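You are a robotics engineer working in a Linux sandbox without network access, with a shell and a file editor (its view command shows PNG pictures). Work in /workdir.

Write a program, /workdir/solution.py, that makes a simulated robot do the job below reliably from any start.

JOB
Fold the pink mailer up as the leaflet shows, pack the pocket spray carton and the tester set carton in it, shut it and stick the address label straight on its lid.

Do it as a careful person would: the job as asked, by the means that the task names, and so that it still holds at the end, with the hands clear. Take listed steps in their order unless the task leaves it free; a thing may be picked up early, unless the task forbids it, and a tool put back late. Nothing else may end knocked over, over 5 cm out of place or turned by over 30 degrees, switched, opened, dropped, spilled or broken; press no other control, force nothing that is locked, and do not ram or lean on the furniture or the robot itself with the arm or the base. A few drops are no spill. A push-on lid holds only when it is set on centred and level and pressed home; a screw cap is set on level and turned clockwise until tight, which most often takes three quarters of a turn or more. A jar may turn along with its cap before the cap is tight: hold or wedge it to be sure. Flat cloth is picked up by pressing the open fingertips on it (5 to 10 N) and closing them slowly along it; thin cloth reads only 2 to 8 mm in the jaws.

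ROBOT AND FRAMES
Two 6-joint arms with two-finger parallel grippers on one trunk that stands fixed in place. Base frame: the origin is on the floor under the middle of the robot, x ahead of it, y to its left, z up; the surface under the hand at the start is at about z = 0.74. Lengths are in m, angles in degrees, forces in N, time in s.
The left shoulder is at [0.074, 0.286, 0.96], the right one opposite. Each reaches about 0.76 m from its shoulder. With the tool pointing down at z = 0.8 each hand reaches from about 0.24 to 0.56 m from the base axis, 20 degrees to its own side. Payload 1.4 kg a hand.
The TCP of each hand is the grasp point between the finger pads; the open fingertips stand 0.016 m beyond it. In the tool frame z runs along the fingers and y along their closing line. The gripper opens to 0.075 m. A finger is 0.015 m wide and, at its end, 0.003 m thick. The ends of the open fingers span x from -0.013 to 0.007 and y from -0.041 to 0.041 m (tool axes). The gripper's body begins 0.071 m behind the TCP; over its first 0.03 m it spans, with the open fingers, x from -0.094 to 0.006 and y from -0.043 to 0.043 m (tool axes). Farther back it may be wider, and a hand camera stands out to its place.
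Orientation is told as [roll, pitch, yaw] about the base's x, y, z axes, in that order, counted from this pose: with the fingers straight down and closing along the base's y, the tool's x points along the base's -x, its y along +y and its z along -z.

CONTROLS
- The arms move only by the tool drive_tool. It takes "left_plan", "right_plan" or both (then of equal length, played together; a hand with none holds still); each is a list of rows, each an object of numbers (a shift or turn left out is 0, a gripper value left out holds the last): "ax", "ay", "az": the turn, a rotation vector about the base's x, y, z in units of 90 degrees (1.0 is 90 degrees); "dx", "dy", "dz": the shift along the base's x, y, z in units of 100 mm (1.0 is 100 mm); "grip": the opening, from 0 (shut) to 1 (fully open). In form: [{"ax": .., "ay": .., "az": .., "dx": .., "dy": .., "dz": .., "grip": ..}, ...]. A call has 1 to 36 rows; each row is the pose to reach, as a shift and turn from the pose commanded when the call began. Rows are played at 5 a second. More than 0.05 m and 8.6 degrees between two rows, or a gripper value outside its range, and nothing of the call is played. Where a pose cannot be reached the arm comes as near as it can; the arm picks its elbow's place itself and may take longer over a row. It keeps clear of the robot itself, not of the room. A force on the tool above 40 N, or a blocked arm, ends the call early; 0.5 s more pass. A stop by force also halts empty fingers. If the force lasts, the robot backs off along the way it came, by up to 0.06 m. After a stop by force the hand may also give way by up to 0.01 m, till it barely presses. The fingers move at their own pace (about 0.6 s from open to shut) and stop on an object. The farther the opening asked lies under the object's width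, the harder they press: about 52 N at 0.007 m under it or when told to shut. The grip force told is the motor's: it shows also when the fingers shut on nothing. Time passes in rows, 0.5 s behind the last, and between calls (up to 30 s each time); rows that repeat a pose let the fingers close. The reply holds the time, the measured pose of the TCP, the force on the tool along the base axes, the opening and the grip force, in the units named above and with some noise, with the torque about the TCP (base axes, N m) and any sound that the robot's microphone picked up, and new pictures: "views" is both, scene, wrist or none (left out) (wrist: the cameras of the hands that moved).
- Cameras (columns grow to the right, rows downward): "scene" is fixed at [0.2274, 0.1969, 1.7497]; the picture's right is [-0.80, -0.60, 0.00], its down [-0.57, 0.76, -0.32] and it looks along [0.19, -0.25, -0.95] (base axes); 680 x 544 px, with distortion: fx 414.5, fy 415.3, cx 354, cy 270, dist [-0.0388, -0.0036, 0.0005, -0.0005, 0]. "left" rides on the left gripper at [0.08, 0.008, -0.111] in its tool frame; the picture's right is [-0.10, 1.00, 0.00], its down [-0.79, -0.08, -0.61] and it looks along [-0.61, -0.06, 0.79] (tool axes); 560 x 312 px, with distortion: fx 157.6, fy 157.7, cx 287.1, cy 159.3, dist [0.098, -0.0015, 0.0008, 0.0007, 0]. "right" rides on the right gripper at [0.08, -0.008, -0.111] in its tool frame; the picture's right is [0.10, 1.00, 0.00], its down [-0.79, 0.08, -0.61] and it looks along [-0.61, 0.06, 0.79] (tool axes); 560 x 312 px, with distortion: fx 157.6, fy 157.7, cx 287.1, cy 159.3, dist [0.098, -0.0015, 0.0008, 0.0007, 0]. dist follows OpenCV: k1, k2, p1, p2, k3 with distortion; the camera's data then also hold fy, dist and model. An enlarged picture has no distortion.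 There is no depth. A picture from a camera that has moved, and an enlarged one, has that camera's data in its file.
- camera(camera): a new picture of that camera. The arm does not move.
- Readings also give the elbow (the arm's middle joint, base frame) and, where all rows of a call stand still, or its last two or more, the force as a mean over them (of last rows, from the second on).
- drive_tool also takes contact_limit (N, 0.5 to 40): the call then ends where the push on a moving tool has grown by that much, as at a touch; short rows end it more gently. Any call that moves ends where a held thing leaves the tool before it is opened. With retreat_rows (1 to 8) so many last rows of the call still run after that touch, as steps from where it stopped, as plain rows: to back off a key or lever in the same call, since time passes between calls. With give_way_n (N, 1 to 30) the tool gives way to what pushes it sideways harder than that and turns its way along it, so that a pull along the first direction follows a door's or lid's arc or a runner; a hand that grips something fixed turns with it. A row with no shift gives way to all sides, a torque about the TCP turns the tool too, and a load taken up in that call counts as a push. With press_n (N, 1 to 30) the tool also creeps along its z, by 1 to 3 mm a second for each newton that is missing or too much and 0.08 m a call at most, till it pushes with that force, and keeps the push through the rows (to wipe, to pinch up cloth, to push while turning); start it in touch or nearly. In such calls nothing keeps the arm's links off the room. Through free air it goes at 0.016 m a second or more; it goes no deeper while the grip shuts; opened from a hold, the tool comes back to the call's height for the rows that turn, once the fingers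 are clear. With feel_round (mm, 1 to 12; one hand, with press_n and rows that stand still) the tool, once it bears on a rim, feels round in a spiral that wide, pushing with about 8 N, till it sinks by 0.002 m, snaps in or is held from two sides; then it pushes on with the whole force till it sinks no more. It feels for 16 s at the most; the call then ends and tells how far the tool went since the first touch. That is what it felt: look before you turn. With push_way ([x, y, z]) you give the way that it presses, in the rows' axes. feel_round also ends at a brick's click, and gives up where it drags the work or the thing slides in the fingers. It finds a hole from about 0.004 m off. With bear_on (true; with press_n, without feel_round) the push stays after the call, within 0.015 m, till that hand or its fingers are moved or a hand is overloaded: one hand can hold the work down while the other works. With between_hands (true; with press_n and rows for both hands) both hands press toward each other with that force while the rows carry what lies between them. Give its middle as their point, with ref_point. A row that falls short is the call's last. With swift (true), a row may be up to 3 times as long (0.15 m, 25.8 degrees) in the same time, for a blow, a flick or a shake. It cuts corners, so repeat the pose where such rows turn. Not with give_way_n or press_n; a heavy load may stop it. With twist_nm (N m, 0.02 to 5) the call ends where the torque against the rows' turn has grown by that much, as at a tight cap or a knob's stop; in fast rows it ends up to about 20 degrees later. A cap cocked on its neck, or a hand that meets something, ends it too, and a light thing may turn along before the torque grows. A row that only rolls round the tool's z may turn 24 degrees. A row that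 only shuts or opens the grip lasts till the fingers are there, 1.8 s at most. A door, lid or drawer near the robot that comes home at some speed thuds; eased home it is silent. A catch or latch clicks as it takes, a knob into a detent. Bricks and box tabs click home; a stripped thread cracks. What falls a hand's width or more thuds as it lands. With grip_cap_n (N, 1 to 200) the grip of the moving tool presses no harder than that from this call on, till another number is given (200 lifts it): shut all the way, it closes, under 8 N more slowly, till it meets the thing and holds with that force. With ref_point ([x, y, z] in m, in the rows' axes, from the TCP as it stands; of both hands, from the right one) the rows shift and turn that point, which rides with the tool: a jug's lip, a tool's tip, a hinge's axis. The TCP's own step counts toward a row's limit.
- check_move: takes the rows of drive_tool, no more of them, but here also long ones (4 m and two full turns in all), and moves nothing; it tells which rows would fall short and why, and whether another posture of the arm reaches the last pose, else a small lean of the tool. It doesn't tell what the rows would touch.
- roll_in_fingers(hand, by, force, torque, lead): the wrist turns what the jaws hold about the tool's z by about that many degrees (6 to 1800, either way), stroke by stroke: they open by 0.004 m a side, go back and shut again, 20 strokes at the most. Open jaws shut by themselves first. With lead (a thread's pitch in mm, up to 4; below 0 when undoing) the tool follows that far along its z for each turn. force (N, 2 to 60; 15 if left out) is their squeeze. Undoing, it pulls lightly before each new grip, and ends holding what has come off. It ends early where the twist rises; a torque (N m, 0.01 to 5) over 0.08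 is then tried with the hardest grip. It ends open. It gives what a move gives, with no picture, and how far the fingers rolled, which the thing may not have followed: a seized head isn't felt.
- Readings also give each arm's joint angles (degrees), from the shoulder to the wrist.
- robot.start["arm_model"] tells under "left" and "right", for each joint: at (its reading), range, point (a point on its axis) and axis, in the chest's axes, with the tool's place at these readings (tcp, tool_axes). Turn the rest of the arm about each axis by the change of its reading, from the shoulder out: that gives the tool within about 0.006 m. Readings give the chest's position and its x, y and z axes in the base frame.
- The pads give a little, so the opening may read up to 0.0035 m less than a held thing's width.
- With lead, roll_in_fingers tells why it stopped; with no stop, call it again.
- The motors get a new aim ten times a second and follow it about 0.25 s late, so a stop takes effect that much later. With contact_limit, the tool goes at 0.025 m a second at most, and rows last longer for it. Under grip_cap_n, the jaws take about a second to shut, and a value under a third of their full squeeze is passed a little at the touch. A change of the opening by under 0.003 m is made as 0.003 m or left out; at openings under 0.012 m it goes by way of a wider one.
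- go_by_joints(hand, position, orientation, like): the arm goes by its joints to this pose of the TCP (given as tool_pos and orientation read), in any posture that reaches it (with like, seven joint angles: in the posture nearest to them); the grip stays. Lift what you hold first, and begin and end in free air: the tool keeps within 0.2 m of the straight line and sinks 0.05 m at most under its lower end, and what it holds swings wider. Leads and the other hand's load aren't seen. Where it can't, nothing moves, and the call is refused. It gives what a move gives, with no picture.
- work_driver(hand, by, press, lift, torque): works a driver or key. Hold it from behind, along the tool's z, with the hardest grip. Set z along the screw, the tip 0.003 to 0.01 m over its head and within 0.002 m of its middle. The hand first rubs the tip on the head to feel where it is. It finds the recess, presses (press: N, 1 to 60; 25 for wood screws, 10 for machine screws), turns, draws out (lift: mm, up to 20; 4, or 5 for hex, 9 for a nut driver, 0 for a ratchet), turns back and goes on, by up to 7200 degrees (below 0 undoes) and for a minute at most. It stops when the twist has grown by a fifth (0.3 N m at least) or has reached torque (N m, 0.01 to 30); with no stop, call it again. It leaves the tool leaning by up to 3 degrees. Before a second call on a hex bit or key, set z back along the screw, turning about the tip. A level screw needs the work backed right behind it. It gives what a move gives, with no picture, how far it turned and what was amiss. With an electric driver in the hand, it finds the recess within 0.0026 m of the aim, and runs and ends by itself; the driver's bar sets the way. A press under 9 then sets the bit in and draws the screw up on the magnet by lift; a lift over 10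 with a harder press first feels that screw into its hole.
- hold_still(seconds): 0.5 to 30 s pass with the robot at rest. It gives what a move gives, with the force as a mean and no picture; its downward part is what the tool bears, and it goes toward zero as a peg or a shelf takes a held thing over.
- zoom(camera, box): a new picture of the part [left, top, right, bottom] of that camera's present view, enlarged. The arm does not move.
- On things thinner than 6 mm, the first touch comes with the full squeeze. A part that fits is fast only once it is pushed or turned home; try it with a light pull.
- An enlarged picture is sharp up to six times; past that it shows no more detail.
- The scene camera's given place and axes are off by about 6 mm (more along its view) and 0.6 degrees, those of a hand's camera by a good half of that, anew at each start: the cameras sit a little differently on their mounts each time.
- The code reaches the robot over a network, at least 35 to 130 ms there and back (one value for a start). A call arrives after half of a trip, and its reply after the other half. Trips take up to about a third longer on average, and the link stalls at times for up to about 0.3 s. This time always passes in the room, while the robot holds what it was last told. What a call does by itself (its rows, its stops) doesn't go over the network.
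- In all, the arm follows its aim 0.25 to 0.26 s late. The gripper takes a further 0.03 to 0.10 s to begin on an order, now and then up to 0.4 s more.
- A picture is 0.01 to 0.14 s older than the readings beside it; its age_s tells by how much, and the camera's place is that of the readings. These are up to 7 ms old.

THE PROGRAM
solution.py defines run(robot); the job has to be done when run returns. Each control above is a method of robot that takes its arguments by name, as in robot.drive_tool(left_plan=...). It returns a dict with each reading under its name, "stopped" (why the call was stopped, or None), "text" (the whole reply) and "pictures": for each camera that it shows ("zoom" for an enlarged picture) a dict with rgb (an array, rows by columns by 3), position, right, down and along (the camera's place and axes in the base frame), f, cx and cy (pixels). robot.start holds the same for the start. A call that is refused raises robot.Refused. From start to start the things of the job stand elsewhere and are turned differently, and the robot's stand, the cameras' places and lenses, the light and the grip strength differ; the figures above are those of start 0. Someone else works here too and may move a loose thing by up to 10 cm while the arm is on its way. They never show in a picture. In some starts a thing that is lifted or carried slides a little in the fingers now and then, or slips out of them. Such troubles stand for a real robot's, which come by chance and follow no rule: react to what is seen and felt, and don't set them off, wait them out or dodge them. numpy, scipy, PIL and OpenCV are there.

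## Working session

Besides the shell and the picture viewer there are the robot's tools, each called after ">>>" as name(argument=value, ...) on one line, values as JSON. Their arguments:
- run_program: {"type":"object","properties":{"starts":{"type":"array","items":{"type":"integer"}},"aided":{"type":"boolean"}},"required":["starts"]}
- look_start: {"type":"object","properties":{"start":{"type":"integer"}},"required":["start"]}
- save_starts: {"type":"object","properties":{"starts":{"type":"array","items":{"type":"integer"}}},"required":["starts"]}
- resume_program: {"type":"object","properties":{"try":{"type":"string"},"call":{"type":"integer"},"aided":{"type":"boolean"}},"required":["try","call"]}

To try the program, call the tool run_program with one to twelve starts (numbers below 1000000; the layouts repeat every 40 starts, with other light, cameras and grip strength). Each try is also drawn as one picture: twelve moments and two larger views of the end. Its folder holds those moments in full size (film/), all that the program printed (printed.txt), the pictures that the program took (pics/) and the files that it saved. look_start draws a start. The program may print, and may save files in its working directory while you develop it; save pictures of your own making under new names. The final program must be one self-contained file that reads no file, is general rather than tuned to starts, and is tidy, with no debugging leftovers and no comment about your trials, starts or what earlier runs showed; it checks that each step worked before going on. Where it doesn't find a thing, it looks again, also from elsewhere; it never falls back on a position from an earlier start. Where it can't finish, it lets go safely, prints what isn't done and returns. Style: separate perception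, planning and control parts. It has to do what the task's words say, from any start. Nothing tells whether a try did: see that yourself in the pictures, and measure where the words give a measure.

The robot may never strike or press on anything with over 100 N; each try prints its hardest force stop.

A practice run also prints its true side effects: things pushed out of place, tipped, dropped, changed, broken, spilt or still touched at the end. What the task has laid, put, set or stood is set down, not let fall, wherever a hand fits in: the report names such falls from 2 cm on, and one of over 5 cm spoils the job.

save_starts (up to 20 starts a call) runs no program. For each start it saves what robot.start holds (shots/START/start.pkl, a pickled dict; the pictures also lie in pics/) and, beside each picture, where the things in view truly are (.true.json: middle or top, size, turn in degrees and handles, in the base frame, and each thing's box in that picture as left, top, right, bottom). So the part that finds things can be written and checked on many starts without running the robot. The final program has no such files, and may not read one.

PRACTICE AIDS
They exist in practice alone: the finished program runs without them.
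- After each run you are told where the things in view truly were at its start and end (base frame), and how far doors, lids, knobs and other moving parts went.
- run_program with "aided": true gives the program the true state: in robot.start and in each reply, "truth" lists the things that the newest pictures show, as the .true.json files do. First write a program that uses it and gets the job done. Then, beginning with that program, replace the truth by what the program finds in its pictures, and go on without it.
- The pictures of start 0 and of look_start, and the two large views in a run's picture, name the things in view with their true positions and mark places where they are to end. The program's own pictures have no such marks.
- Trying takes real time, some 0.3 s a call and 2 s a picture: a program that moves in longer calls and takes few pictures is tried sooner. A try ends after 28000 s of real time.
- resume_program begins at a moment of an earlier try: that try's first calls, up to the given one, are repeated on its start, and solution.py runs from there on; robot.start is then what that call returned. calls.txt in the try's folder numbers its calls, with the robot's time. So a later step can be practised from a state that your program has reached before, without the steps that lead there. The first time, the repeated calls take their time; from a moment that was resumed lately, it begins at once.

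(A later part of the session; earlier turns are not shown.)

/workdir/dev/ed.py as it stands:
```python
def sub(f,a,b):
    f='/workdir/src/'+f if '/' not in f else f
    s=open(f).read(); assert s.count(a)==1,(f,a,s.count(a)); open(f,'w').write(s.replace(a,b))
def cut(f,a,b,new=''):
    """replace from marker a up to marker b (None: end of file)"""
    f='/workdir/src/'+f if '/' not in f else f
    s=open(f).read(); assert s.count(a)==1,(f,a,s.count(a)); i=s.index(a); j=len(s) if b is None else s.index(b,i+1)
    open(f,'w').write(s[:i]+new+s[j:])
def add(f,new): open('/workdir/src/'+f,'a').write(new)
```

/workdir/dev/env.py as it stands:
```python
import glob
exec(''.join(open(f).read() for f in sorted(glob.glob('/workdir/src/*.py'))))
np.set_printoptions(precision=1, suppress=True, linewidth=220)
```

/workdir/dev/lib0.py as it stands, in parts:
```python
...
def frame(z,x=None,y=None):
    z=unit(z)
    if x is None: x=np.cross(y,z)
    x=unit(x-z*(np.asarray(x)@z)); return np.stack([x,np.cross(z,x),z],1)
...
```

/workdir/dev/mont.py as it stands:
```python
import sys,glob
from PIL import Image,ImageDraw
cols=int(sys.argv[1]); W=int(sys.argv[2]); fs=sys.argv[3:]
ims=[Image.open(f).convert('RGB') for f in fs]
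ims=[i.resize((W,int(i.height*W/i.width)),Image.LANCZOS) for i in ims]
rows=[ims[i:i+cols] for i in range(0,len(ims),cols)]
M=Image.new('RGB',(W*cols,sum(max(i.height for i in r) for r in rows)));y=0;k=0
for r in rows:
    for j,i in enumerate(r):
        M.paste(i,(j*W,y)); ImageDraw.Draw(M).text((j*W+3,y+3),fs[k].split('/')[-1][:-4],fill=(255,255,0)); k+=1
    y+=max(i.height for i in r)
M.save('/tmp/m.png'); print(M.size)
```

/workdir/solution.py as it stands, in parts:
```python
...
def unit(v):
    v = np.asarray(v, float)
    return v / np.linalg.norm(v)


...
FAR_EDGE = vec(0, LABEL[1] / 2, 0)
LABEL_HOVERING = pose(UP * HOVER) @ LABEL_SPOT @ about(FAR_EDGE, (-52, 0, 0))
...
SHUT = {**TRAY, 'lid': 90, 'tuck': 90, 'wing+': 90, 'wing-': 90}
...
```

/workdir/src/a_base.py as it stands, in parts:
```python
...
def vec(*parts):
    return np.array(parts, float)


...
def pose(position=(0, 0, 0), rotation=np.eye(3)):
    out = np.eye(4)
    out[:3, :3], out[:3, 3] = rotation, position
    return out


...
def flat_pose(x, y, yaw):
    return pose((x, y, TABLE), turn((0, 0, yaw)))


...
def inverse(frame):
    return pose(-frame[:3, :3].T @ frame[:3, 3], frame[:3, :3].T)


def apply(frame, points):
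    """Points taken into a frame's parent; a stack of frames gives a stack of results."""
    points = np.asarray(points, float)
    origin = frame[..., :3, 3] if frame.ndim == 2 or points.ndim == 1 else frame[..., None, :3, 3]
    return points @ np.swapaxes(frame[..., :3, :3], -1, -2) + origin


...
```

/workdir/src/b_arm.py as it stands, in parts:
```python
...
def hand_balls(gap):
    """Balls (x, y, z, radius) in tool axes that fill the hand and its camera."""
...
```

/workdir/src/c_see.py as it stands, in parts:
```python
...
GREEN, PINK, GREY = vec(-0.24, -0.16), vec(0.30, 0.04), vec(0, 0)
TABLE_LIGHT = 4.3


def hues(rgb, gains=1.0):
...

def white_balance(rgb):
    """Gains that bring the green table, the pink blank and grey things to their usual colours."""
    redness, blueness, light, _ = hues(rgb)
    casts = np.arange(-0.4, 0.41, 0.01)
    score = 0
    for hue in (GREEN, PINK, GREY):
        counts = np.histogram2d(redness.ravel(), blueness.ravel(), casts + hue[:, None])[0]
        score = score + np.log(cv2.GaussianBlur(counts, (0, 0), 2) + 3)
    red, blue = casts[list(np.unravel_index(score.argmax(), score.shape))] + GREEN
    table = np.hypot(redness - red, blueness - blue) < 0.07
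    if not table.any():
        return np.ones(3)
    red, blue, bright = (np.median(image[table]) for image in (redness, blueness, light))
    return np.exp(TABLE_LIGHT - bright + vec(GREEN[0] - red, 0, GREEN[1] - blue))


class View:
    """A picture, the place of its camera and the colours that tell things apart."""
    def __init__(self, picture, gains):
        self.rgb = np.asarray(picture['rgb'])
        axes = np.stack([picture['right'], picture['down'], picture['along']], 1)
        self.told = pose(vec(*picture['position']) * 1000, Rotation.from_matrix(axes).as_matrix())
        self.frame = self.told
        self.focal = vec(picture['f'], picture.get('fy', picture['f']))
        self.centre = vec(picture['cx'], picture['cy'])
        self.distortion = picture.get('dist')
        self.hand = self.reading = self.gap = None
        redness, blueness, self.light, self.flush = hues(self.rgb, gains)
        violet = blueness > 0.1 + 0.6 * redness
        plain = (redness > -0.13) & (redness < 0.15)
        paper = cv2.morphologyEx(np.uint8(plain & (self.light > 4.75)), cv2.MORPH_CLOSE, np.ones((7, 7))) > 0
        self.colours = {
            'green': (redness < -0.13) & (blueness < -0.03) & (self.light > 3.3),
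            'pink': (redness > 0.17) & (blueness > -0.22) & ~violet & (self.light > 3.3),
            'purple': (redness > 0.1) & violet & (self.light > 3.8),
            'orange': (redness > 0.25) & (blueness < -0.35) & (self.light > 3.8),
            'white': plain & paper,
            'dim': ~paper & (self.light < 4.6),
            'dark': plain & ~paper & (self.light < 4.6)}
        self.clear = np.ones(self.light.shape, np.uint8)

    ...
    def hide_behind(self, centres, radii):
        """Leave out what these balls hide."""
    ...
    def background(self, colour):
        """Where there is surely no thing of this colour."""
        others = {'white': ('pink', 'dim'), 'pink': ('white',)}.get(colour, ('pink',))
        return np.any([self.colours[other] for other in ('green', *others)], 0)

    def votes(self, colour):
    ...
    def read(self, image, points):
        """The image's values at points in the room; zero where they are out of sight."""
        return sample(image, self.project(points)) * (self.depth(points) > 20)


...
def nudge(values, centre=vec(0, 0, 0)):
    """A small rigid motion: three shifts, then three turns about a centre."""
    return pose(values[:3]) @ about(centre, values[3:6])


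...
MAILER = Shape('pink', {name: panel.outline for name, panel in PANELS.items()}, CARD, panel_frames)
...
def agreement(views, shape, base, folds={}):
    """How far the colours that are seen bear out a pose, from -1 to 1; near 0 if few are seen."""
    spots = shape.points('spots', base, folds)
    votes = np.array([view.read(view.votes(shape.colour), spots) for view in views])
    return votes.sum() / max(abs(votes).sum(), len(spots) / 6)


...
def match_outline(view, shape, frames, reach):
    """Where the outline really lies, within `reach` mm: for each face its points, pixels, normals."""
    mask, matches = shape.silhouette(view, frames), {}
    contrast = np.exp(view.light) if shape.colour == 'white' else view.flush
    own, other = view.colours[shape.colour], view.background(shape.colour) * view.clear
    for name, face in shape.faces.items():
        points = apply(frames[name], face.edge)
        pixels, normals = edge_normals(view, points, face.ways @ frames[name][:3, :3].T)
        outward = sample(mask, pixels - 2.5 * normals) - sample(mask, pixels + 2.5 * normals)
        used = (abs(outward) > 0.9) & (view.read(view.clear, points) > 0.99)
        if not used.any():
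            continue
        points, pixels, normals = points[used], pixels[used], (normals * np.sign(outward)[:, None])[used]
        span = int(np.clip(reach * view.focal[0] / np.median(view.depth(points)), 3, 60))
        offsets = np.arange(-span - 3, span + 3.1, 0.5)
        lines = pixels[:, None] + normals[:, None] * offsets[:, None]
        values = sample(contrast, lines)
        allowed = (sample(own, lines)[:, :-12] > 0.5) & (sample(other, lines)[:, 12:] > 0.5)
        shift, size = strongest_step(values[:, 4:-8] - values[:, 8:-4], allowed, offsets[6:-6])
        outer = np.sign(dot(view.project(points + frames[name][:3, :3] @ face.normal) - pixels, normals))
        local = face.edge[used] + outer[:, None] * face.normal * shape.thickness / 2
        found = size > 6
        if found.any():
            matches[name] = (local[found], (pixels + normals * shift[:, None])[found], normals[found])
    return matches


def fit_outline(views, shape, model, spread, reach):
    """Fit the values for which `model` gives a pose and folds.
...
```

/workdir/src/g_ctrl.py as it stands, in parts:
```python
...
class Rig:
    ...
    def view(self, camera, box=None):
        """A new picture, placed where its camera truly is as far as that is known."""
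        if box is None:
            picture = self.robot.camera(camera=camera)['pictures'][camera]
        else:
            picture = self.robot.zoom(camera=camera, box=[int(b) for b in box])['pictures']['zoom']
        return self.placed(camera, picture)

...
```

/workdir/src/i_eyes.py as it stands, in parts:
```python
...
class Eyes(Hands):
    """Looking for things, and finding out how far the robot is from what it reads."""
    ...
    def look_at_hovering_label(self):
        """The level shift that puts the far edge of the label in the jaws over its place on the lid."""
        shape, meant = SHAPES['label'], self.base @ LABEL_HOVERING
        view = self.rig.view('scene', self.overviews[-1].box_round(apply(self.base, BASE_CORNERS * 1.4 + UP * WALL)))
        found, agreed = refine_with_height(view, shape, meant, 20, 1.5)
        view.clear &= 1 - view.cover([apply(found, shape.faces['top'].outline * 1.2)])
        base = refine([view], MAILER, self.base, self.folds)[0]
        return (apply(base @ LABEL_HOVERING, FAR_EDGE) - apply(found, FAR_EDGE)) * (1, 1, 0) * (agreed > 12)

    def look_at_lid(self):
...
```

View /tmp/m.png

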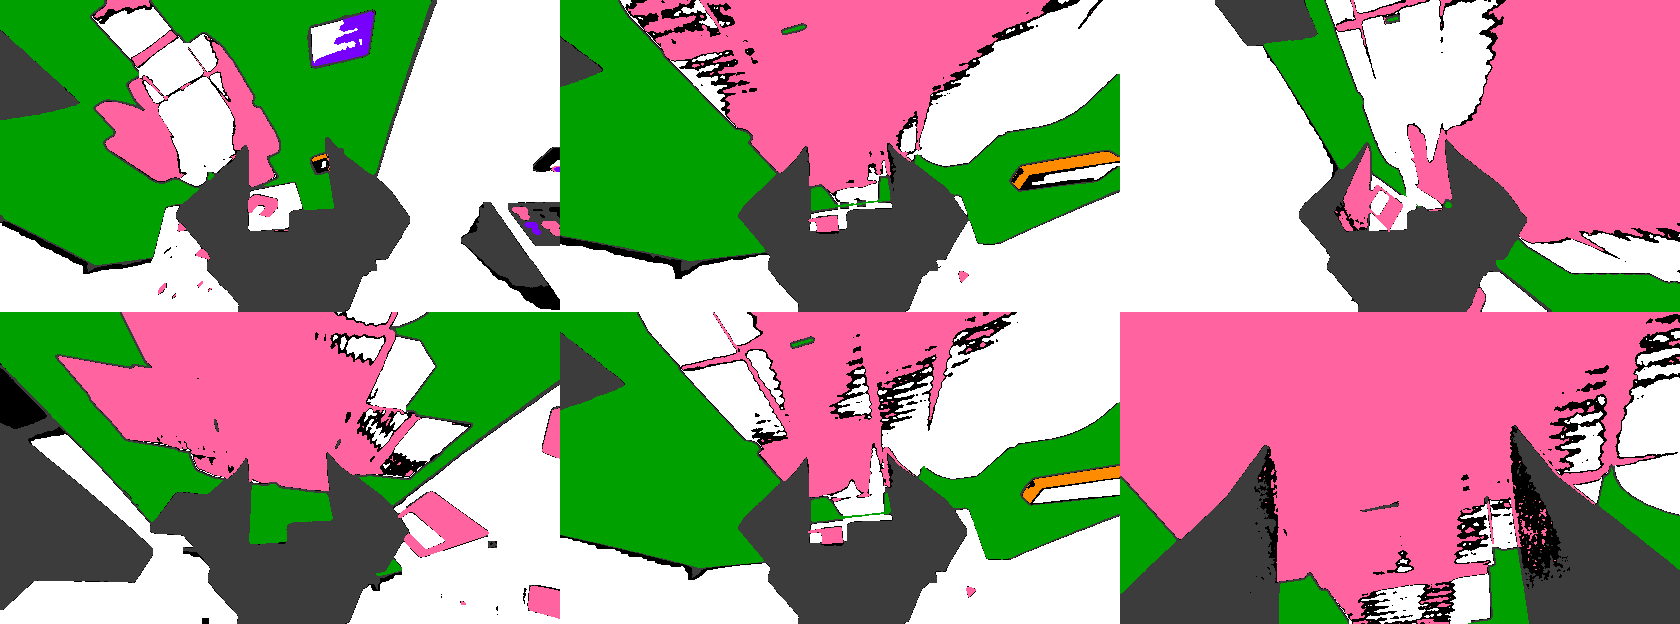

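```bash
cd /workdir && python - <<'E'
exec(open('/workdir/dev/ed.py').read())
sub('c_see.py', '''TABLE_LIGHT = 4.3
''', '''TABLE_LIGHT = 4.3
OVEREXPOSED_GAIN = 0.72
''')
sub('c_see.py', '''        violet = blueness > 0.1 + 0.6 * redness
        plain = (redness > -0.13) & (redness < 0.15)
''', '''        clipped = (self.rgb > 247) & (np.mean(gains) < OVEREXPOSED_GAIN)
        redness, blueness = restored(redness, blueness, clipped)
        violet = blueness > 0.1 + 0.6 * redness
        plain = (redness > -0.13) & (redness < 0.15)
        self.burnt_out = plain & clipped[..., 0]
''')
sub('c_see.py', '''def white_balance(rgb):''', '''def restored(redness, blueness, clipped):
    """Redness and blueness brought back where their channel ran out of range, if a trace of colour is left."""
    purplish = clipped[..., 2] & (blueness > 0.08)
    reddish = purplish | clipped[..., 0] & ((redness > 0.05) | (blueness < -0.2))
    return np.where(reddish, np.maximum(redness, PINK[0]), redness), np.where(purplish, 0.8, blueness)


def white_balance(rgb):''')
sub('c_see.py', '''        return np.any([self.colours[other] for other in ('green', *others)], 0)
''', '''        return np.any([self.colours[other] for other in ('green', *others)], 0) & ~self.burnt_out
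''')
sub('c_see.py', '''    own, other = view.colours[shape.colour], view.background''', '''    own, other = view.colours[shape.colour] | view.burnt_out, view.background''')
E
grep -n "colours\[" src/*.py | cut -c1-150
cat > /tmp/t.py <<'E'
exec(open('/workdir/dev/env.py').read())
import json, sys
def load(f):
    p = json.load(open(f[:-4] + '.json')); p['rgb'] = cv2.imread(f)[..., ::-1].copy(); return p
R = '/workdir/runs/224_start37/pics/'
g = white_balance(load(R + '000_left.png')['rgb'])
COL = dict(green=(0, 160, 0), pink=(255, 100, 160), purple=(120, 0, 255), orange=(255, 140, 0), white=(255, 255, 255), dark=(60, 60, 60))
ims = []
for n in ('000_left', '112_left', '117_left', '123_left', '140_left', '113_zoom'):
    v = View(load(R + n + '.png'), g); o = np.zeros_like(v.rgb)
    for k, c in COL.items(): o[v.colours[k]] = c
    o[v.burnt_out] = (255, 255, 0); ims.append(cv2.resize(o, (560, 312)))
cv2.imwrite('/tmp/m.png', np.vstack([np.hstack(ims[:3]), np.hstack(ims[3:])])[..., ::-1])
base = flat_pose(397, -25, 7)
for lim in (0, 0.72):
    OVEREXPOSED_GAIN = lim; o = []
    for n in (112, 117, 120, 123, 128, 140, 145, 148, 151, 156, 165, 169, 173, 176, 180):
        v = View(load(R + f'{n}_left.png'), g); v.hide_behind(apply(v.frame @ inverse(pose((80, 8, -111), np.array([[-.1, 1, 0], [-.79, -.08, -.61], [-.61, -.06, .79]]).T)), hand_balls(75)[:, :3]), hand_balls(75)[:, 3])
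        centre = base[:3, 3]
        val, _, agreed = fit_outline([v], MAILER, lambda values: (inverse(nudge(values, centre)) @ base, {}), vec(12, 12, 12, 4, 4, 4), 30)
        o.append(f'{agreed}/{agreement([v], MAILER, inverse(nudge(val, centre)) @ base):.2f}')
    print(lim, ' '.join(o))
E
python /tmp/t.py
```

```text
src/c_see.py:109:        return np.any([self.colours[other] for other in ('green', *others)], 0) & ~self.burnt_out
src/c_see.py:112:        return (np.float32(self.colours[colour]) - self.background(colour)) * self.clear
src/c_see.py:280:    own, other = view.colours[shape.colour] | view.burnt_out, view.background(shape.colour) * view.clear
src/c_see.py:403:        green = np.any([view.read(view.colours['green'], grid) > 0.9 for view in views], 0)
src/c_see.py:446:        dark = cv2.morphologyEx(np.uint8(view.colours['dark']), cv2.MORPH_OPEN, np.ones((3, 3)))
src/c_see.py:459:        if sample(view.colours['pink'], beyond).min() > 0.5 and np.linalg.norm(end - guess) < 45:
0 60/0.36 36/0.03 38/0.41 133/0.79 45/0.19 32/-0.06 25/-0.06 40/0.63 94/0.47 49/0.08 66/0.40 22/-0.22 39/0.15 104/0.69 39/0.26
0.72 176/0.98 125/0.97 156/0.98 198/1.00 174/0.99 159/0.96 126/0.93 165/0.98 202/1.00 172/0.97 173/0.98 125/0.92 170/0.95 200/1.00 172/0.99
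```

View /tmp/m.png

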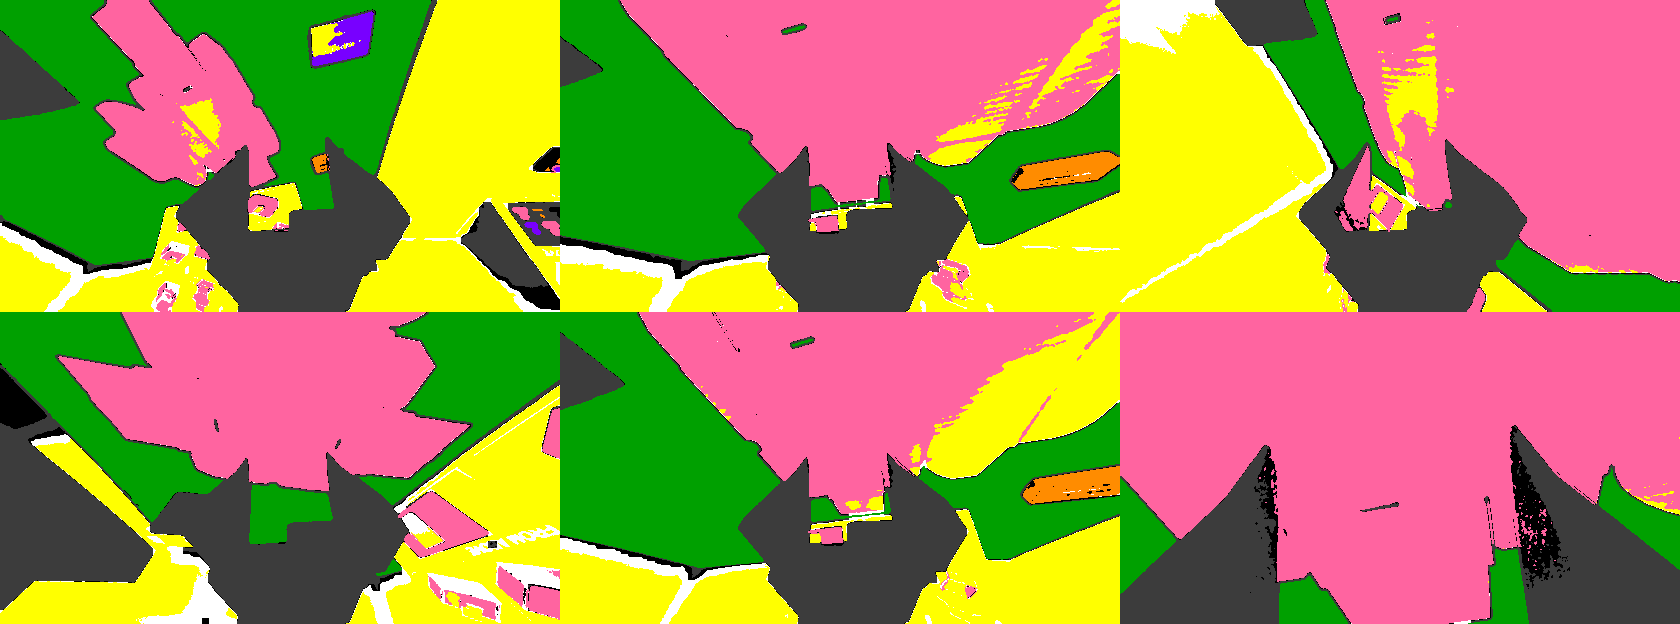

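```bash
cd /workdir && cat runs/224_start*/printed.txt | cut -c1-80; cat dev/ends.py | head -30; python dev/ends.py runs/224_start{36,38,39,262,265,244,270,273,252}; cp /tmp/m.png /tmp/ends.png; R=runs/224_start273; ls $R/pics | grep png | tail -12 | tr '\n' ' '; python dev/mont.py 3 500 $(ls $R/pics/*.png | tail -9); cp /tmp/m.png /tmp/h.png
```

```text
Stopped: the left camera does not make out the blank. Not done: laying out the b
import sys, glob, json, numpy as np
from PIL import Image, ImageDraw
tiles = []
for d in sys.argv[1:]:
    f = sorted(glob.glob(d + '/film/*.png'))[-1]; im = Image.open(f).convert('RGB'); a = np.asarray(im).astype(int)
    im = im.resize((320, 320 * im.height // im.width), Image.LANCZOS); ImageDraw.Draw(im).text((3, 3), d.split('/')[-1], fill=(255, 255, 0)); tiles.append(im)
w, h = tiles[0].size; cols = 4; M = Image.new('RGB', (w * cols, h * -(-len(tiles) // cols)))
for k, t in enumerate(tiles): M.paste(t, (k % cols * w, k // cols * h))
M.save('/tmp/m.png'); print(M.size)
(1280, 600)
484_left.png 487_left.png 501_left.png 506_right.png 509_right.png 513_right.png 516_right.png 519_right.png 522_zoom.png 527_right.png 530_right.png 536_right.png (1500, 956)
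```

View /tmp/ends.png

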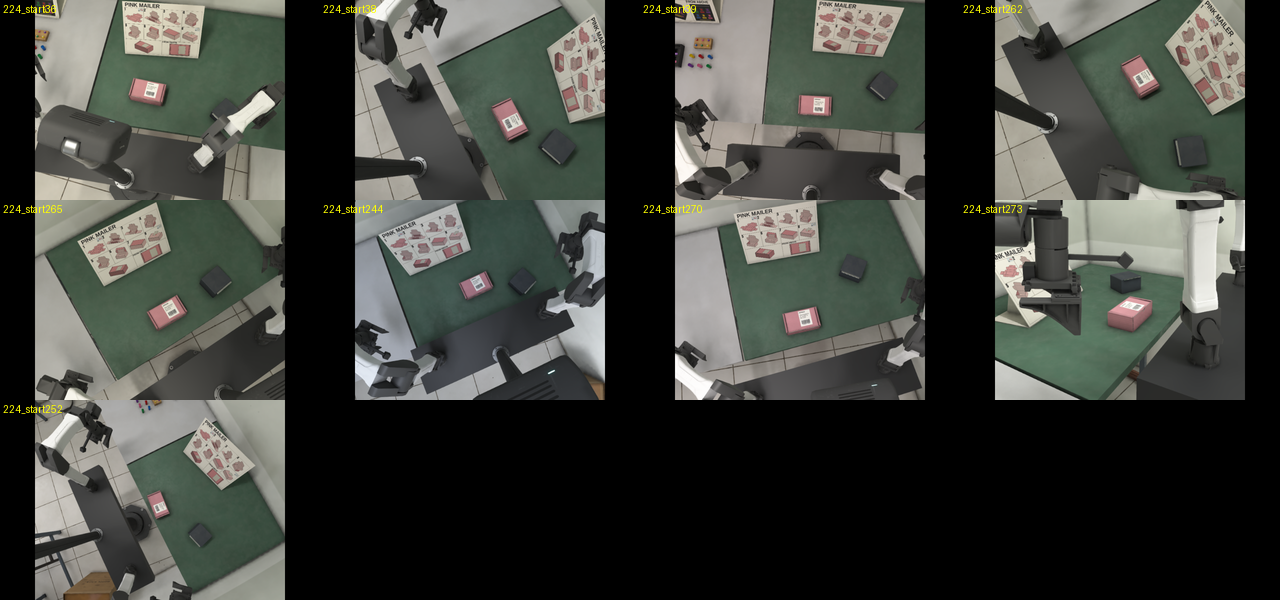

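View /tmp/h.png

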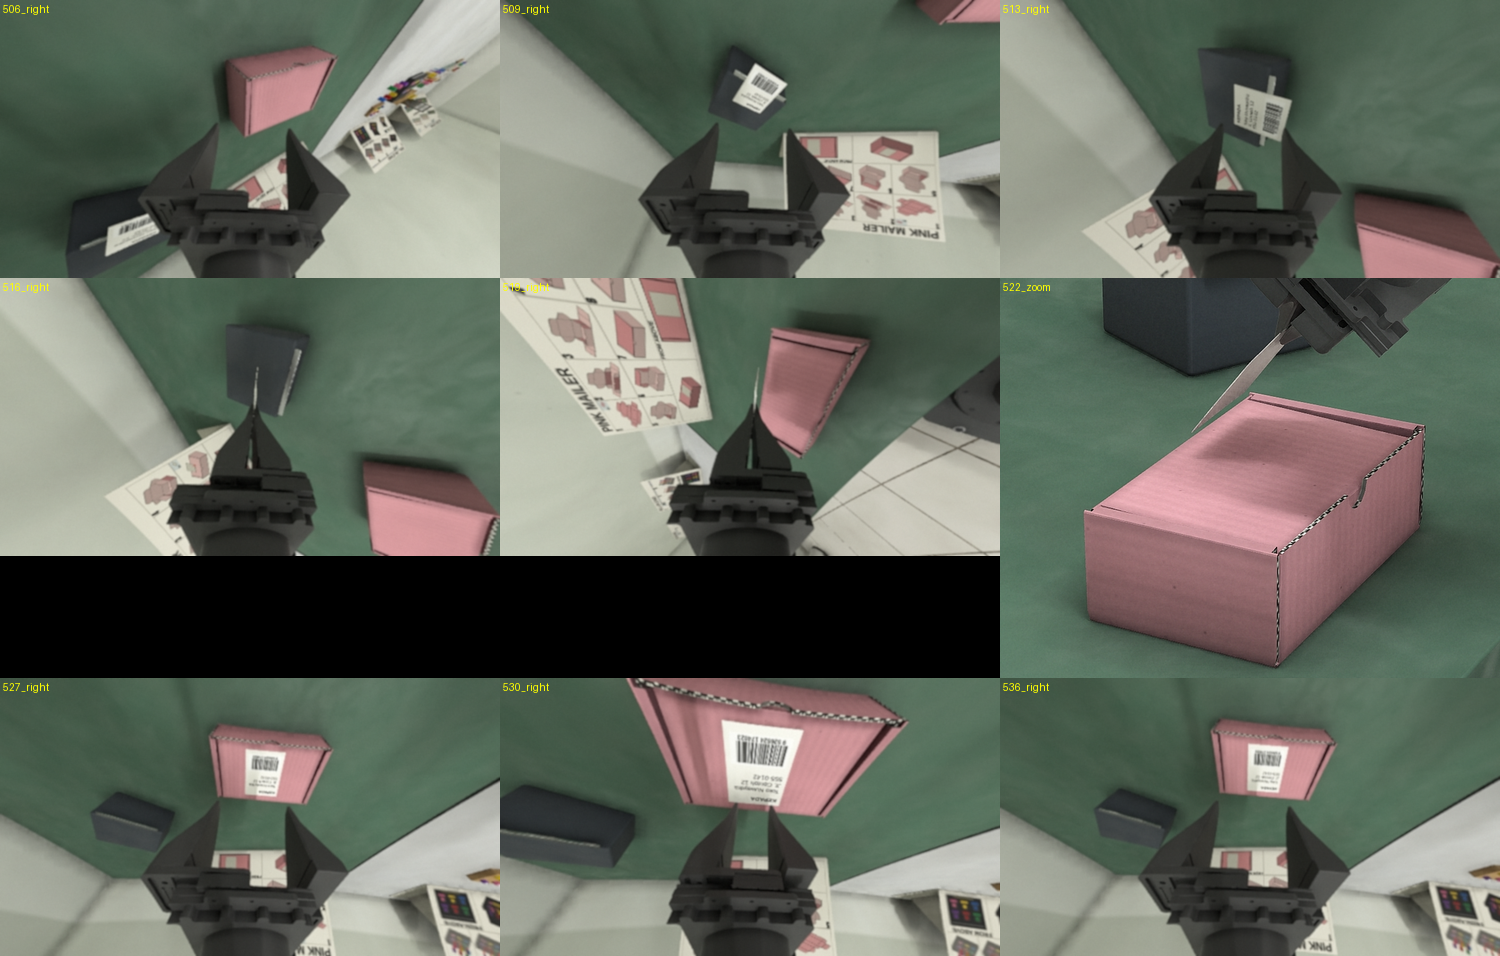

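```bash
cd /workdir && python - <<'E'
exec(open('/workdir/dev/ed.py').read())
sub('i_eyes.py', '''        return (apply(base @ LABEL_HOVERING, FAR_EDGE) - apply(found, FAR_EDGE)) * (1, 1, 0) * (agreed > 12)
''', '''        shift = (apply(base @ LABEL_HOVERING, FAR_EDGE) - apply(found, FAR_EDGE)) * (1, 1, 0) * (agreed > 12)
        across, sight = base[:3, 0], unit(found[:3, 3] - view.frame[:3, 3])
        return shift - across * (shift @ across) * (sight @ across) ** 2
''')
sub('i_eyes.py', '''        """The level shift that puts the far edge of the label in the jaws over its place on the lid."""
''', '''        """The level shift that puts the far edge of the label in the jaws over its place on the lid.

        The more the camera looks across the label, the less it is trusted in that direction."""
''')
E
cat src/*.py > solution.py && cp solution.py final_225.py && python -m py_compile solution.py && awk 'length > 120 {print FNR}' solution.py; diff final_224.py solution.py; cat > /tmp/t.py <<'E'
exec(open('/workdir/solution.py').read())
import json, types, glob
def load(f):
    p = json.load(open(f[:-4] + '.json')); p['rgb'] = cv2.imread(f)[..., ::-1].copy(); return p
R = '/workdir/runs/224_start273/pics/'
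g = white_balance(load(R + '000_scene.png')['rgb']); v = View(load(R + '522_zoom.png'), g)
me = types.SimpleNamespace(base=flat_pose(412, 3, -89), folds=SHUT, overviews=[v], rig=types.SimpleNamespace(view=lambda *a: v))
print(Eyes.look_at_hovering_label(me), v.burnt_out.sum())
E
python /tmp/t.py
```

```text
347a348
> OVEREXPOSED_GAIN = 0.72
356a358,364
> def restored(redness, blueness, clipped):
>     """Redness and blueness brought back where their channel ran out of range, if a trace of colour is left."""
>     purplish = clipped[..., 2] & (blueness > 0.08)
>     reddish = purplish | clipped[..., 0] & ((redness > 0.05) | (blueness < -0.2))
>     return np.where(reddish, np.maximum(redness, PINK[0]), redness), np.where(purplish, 0.8, blueness)
> 
> 
385a394,395
>         clipped = (self.rgb > 247) & (np.mean(gains) < OVEREXPOSED_GAIN)
>         redness, blueness = restored(redness, blueness, clipped)
387a398
>         self.burnt_out = plain & clipped[..., 0]
439c450
<         return np.any([self.colours[other] for other in ('green', *others)], 0)
---
>         return np.any([self.colours[other] for other in ('green', *others)], 0) & ~self.burnt_out
610c621
<     own, other = view.colours[shape.colour], view.background(shape.colour) * view.clear
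---
>     own, other = view.colours[shape.colour] | view.burnt_out, view.background(shape.colour) * view.clear
2223c2234,2236
<         """The level shift that puts the far edge of the label in the jaws over its place on the lid."""
---
>         """The level shift that puts the far edge of the label in the jaws over its place on the lid.
> 
>         The more the camera looks across the label, the less it is trusted in that direction."""
2229c2242,2244
<         return (apply(base @ LABEL_HOVERING, FAR_EDGE) - apply(found, FAR_EDGE)) * (1, 1, 0) * (agreed > 12)
---
>         shift = (apply(base @ LABEL_HOVERING, FAR_EDGE) - apply(found, FAR_EDGE)) * (1, 1, 0) * (agreed > 12)
>         across, sight = base[:3, 0], unit(found[:3, 3] - view.frame[:3, 3])
>         return shift - across * (shift @ across) * (sight @ across) ** 2
[ 5.17221928 -1.07298202  0.        ] 0
```

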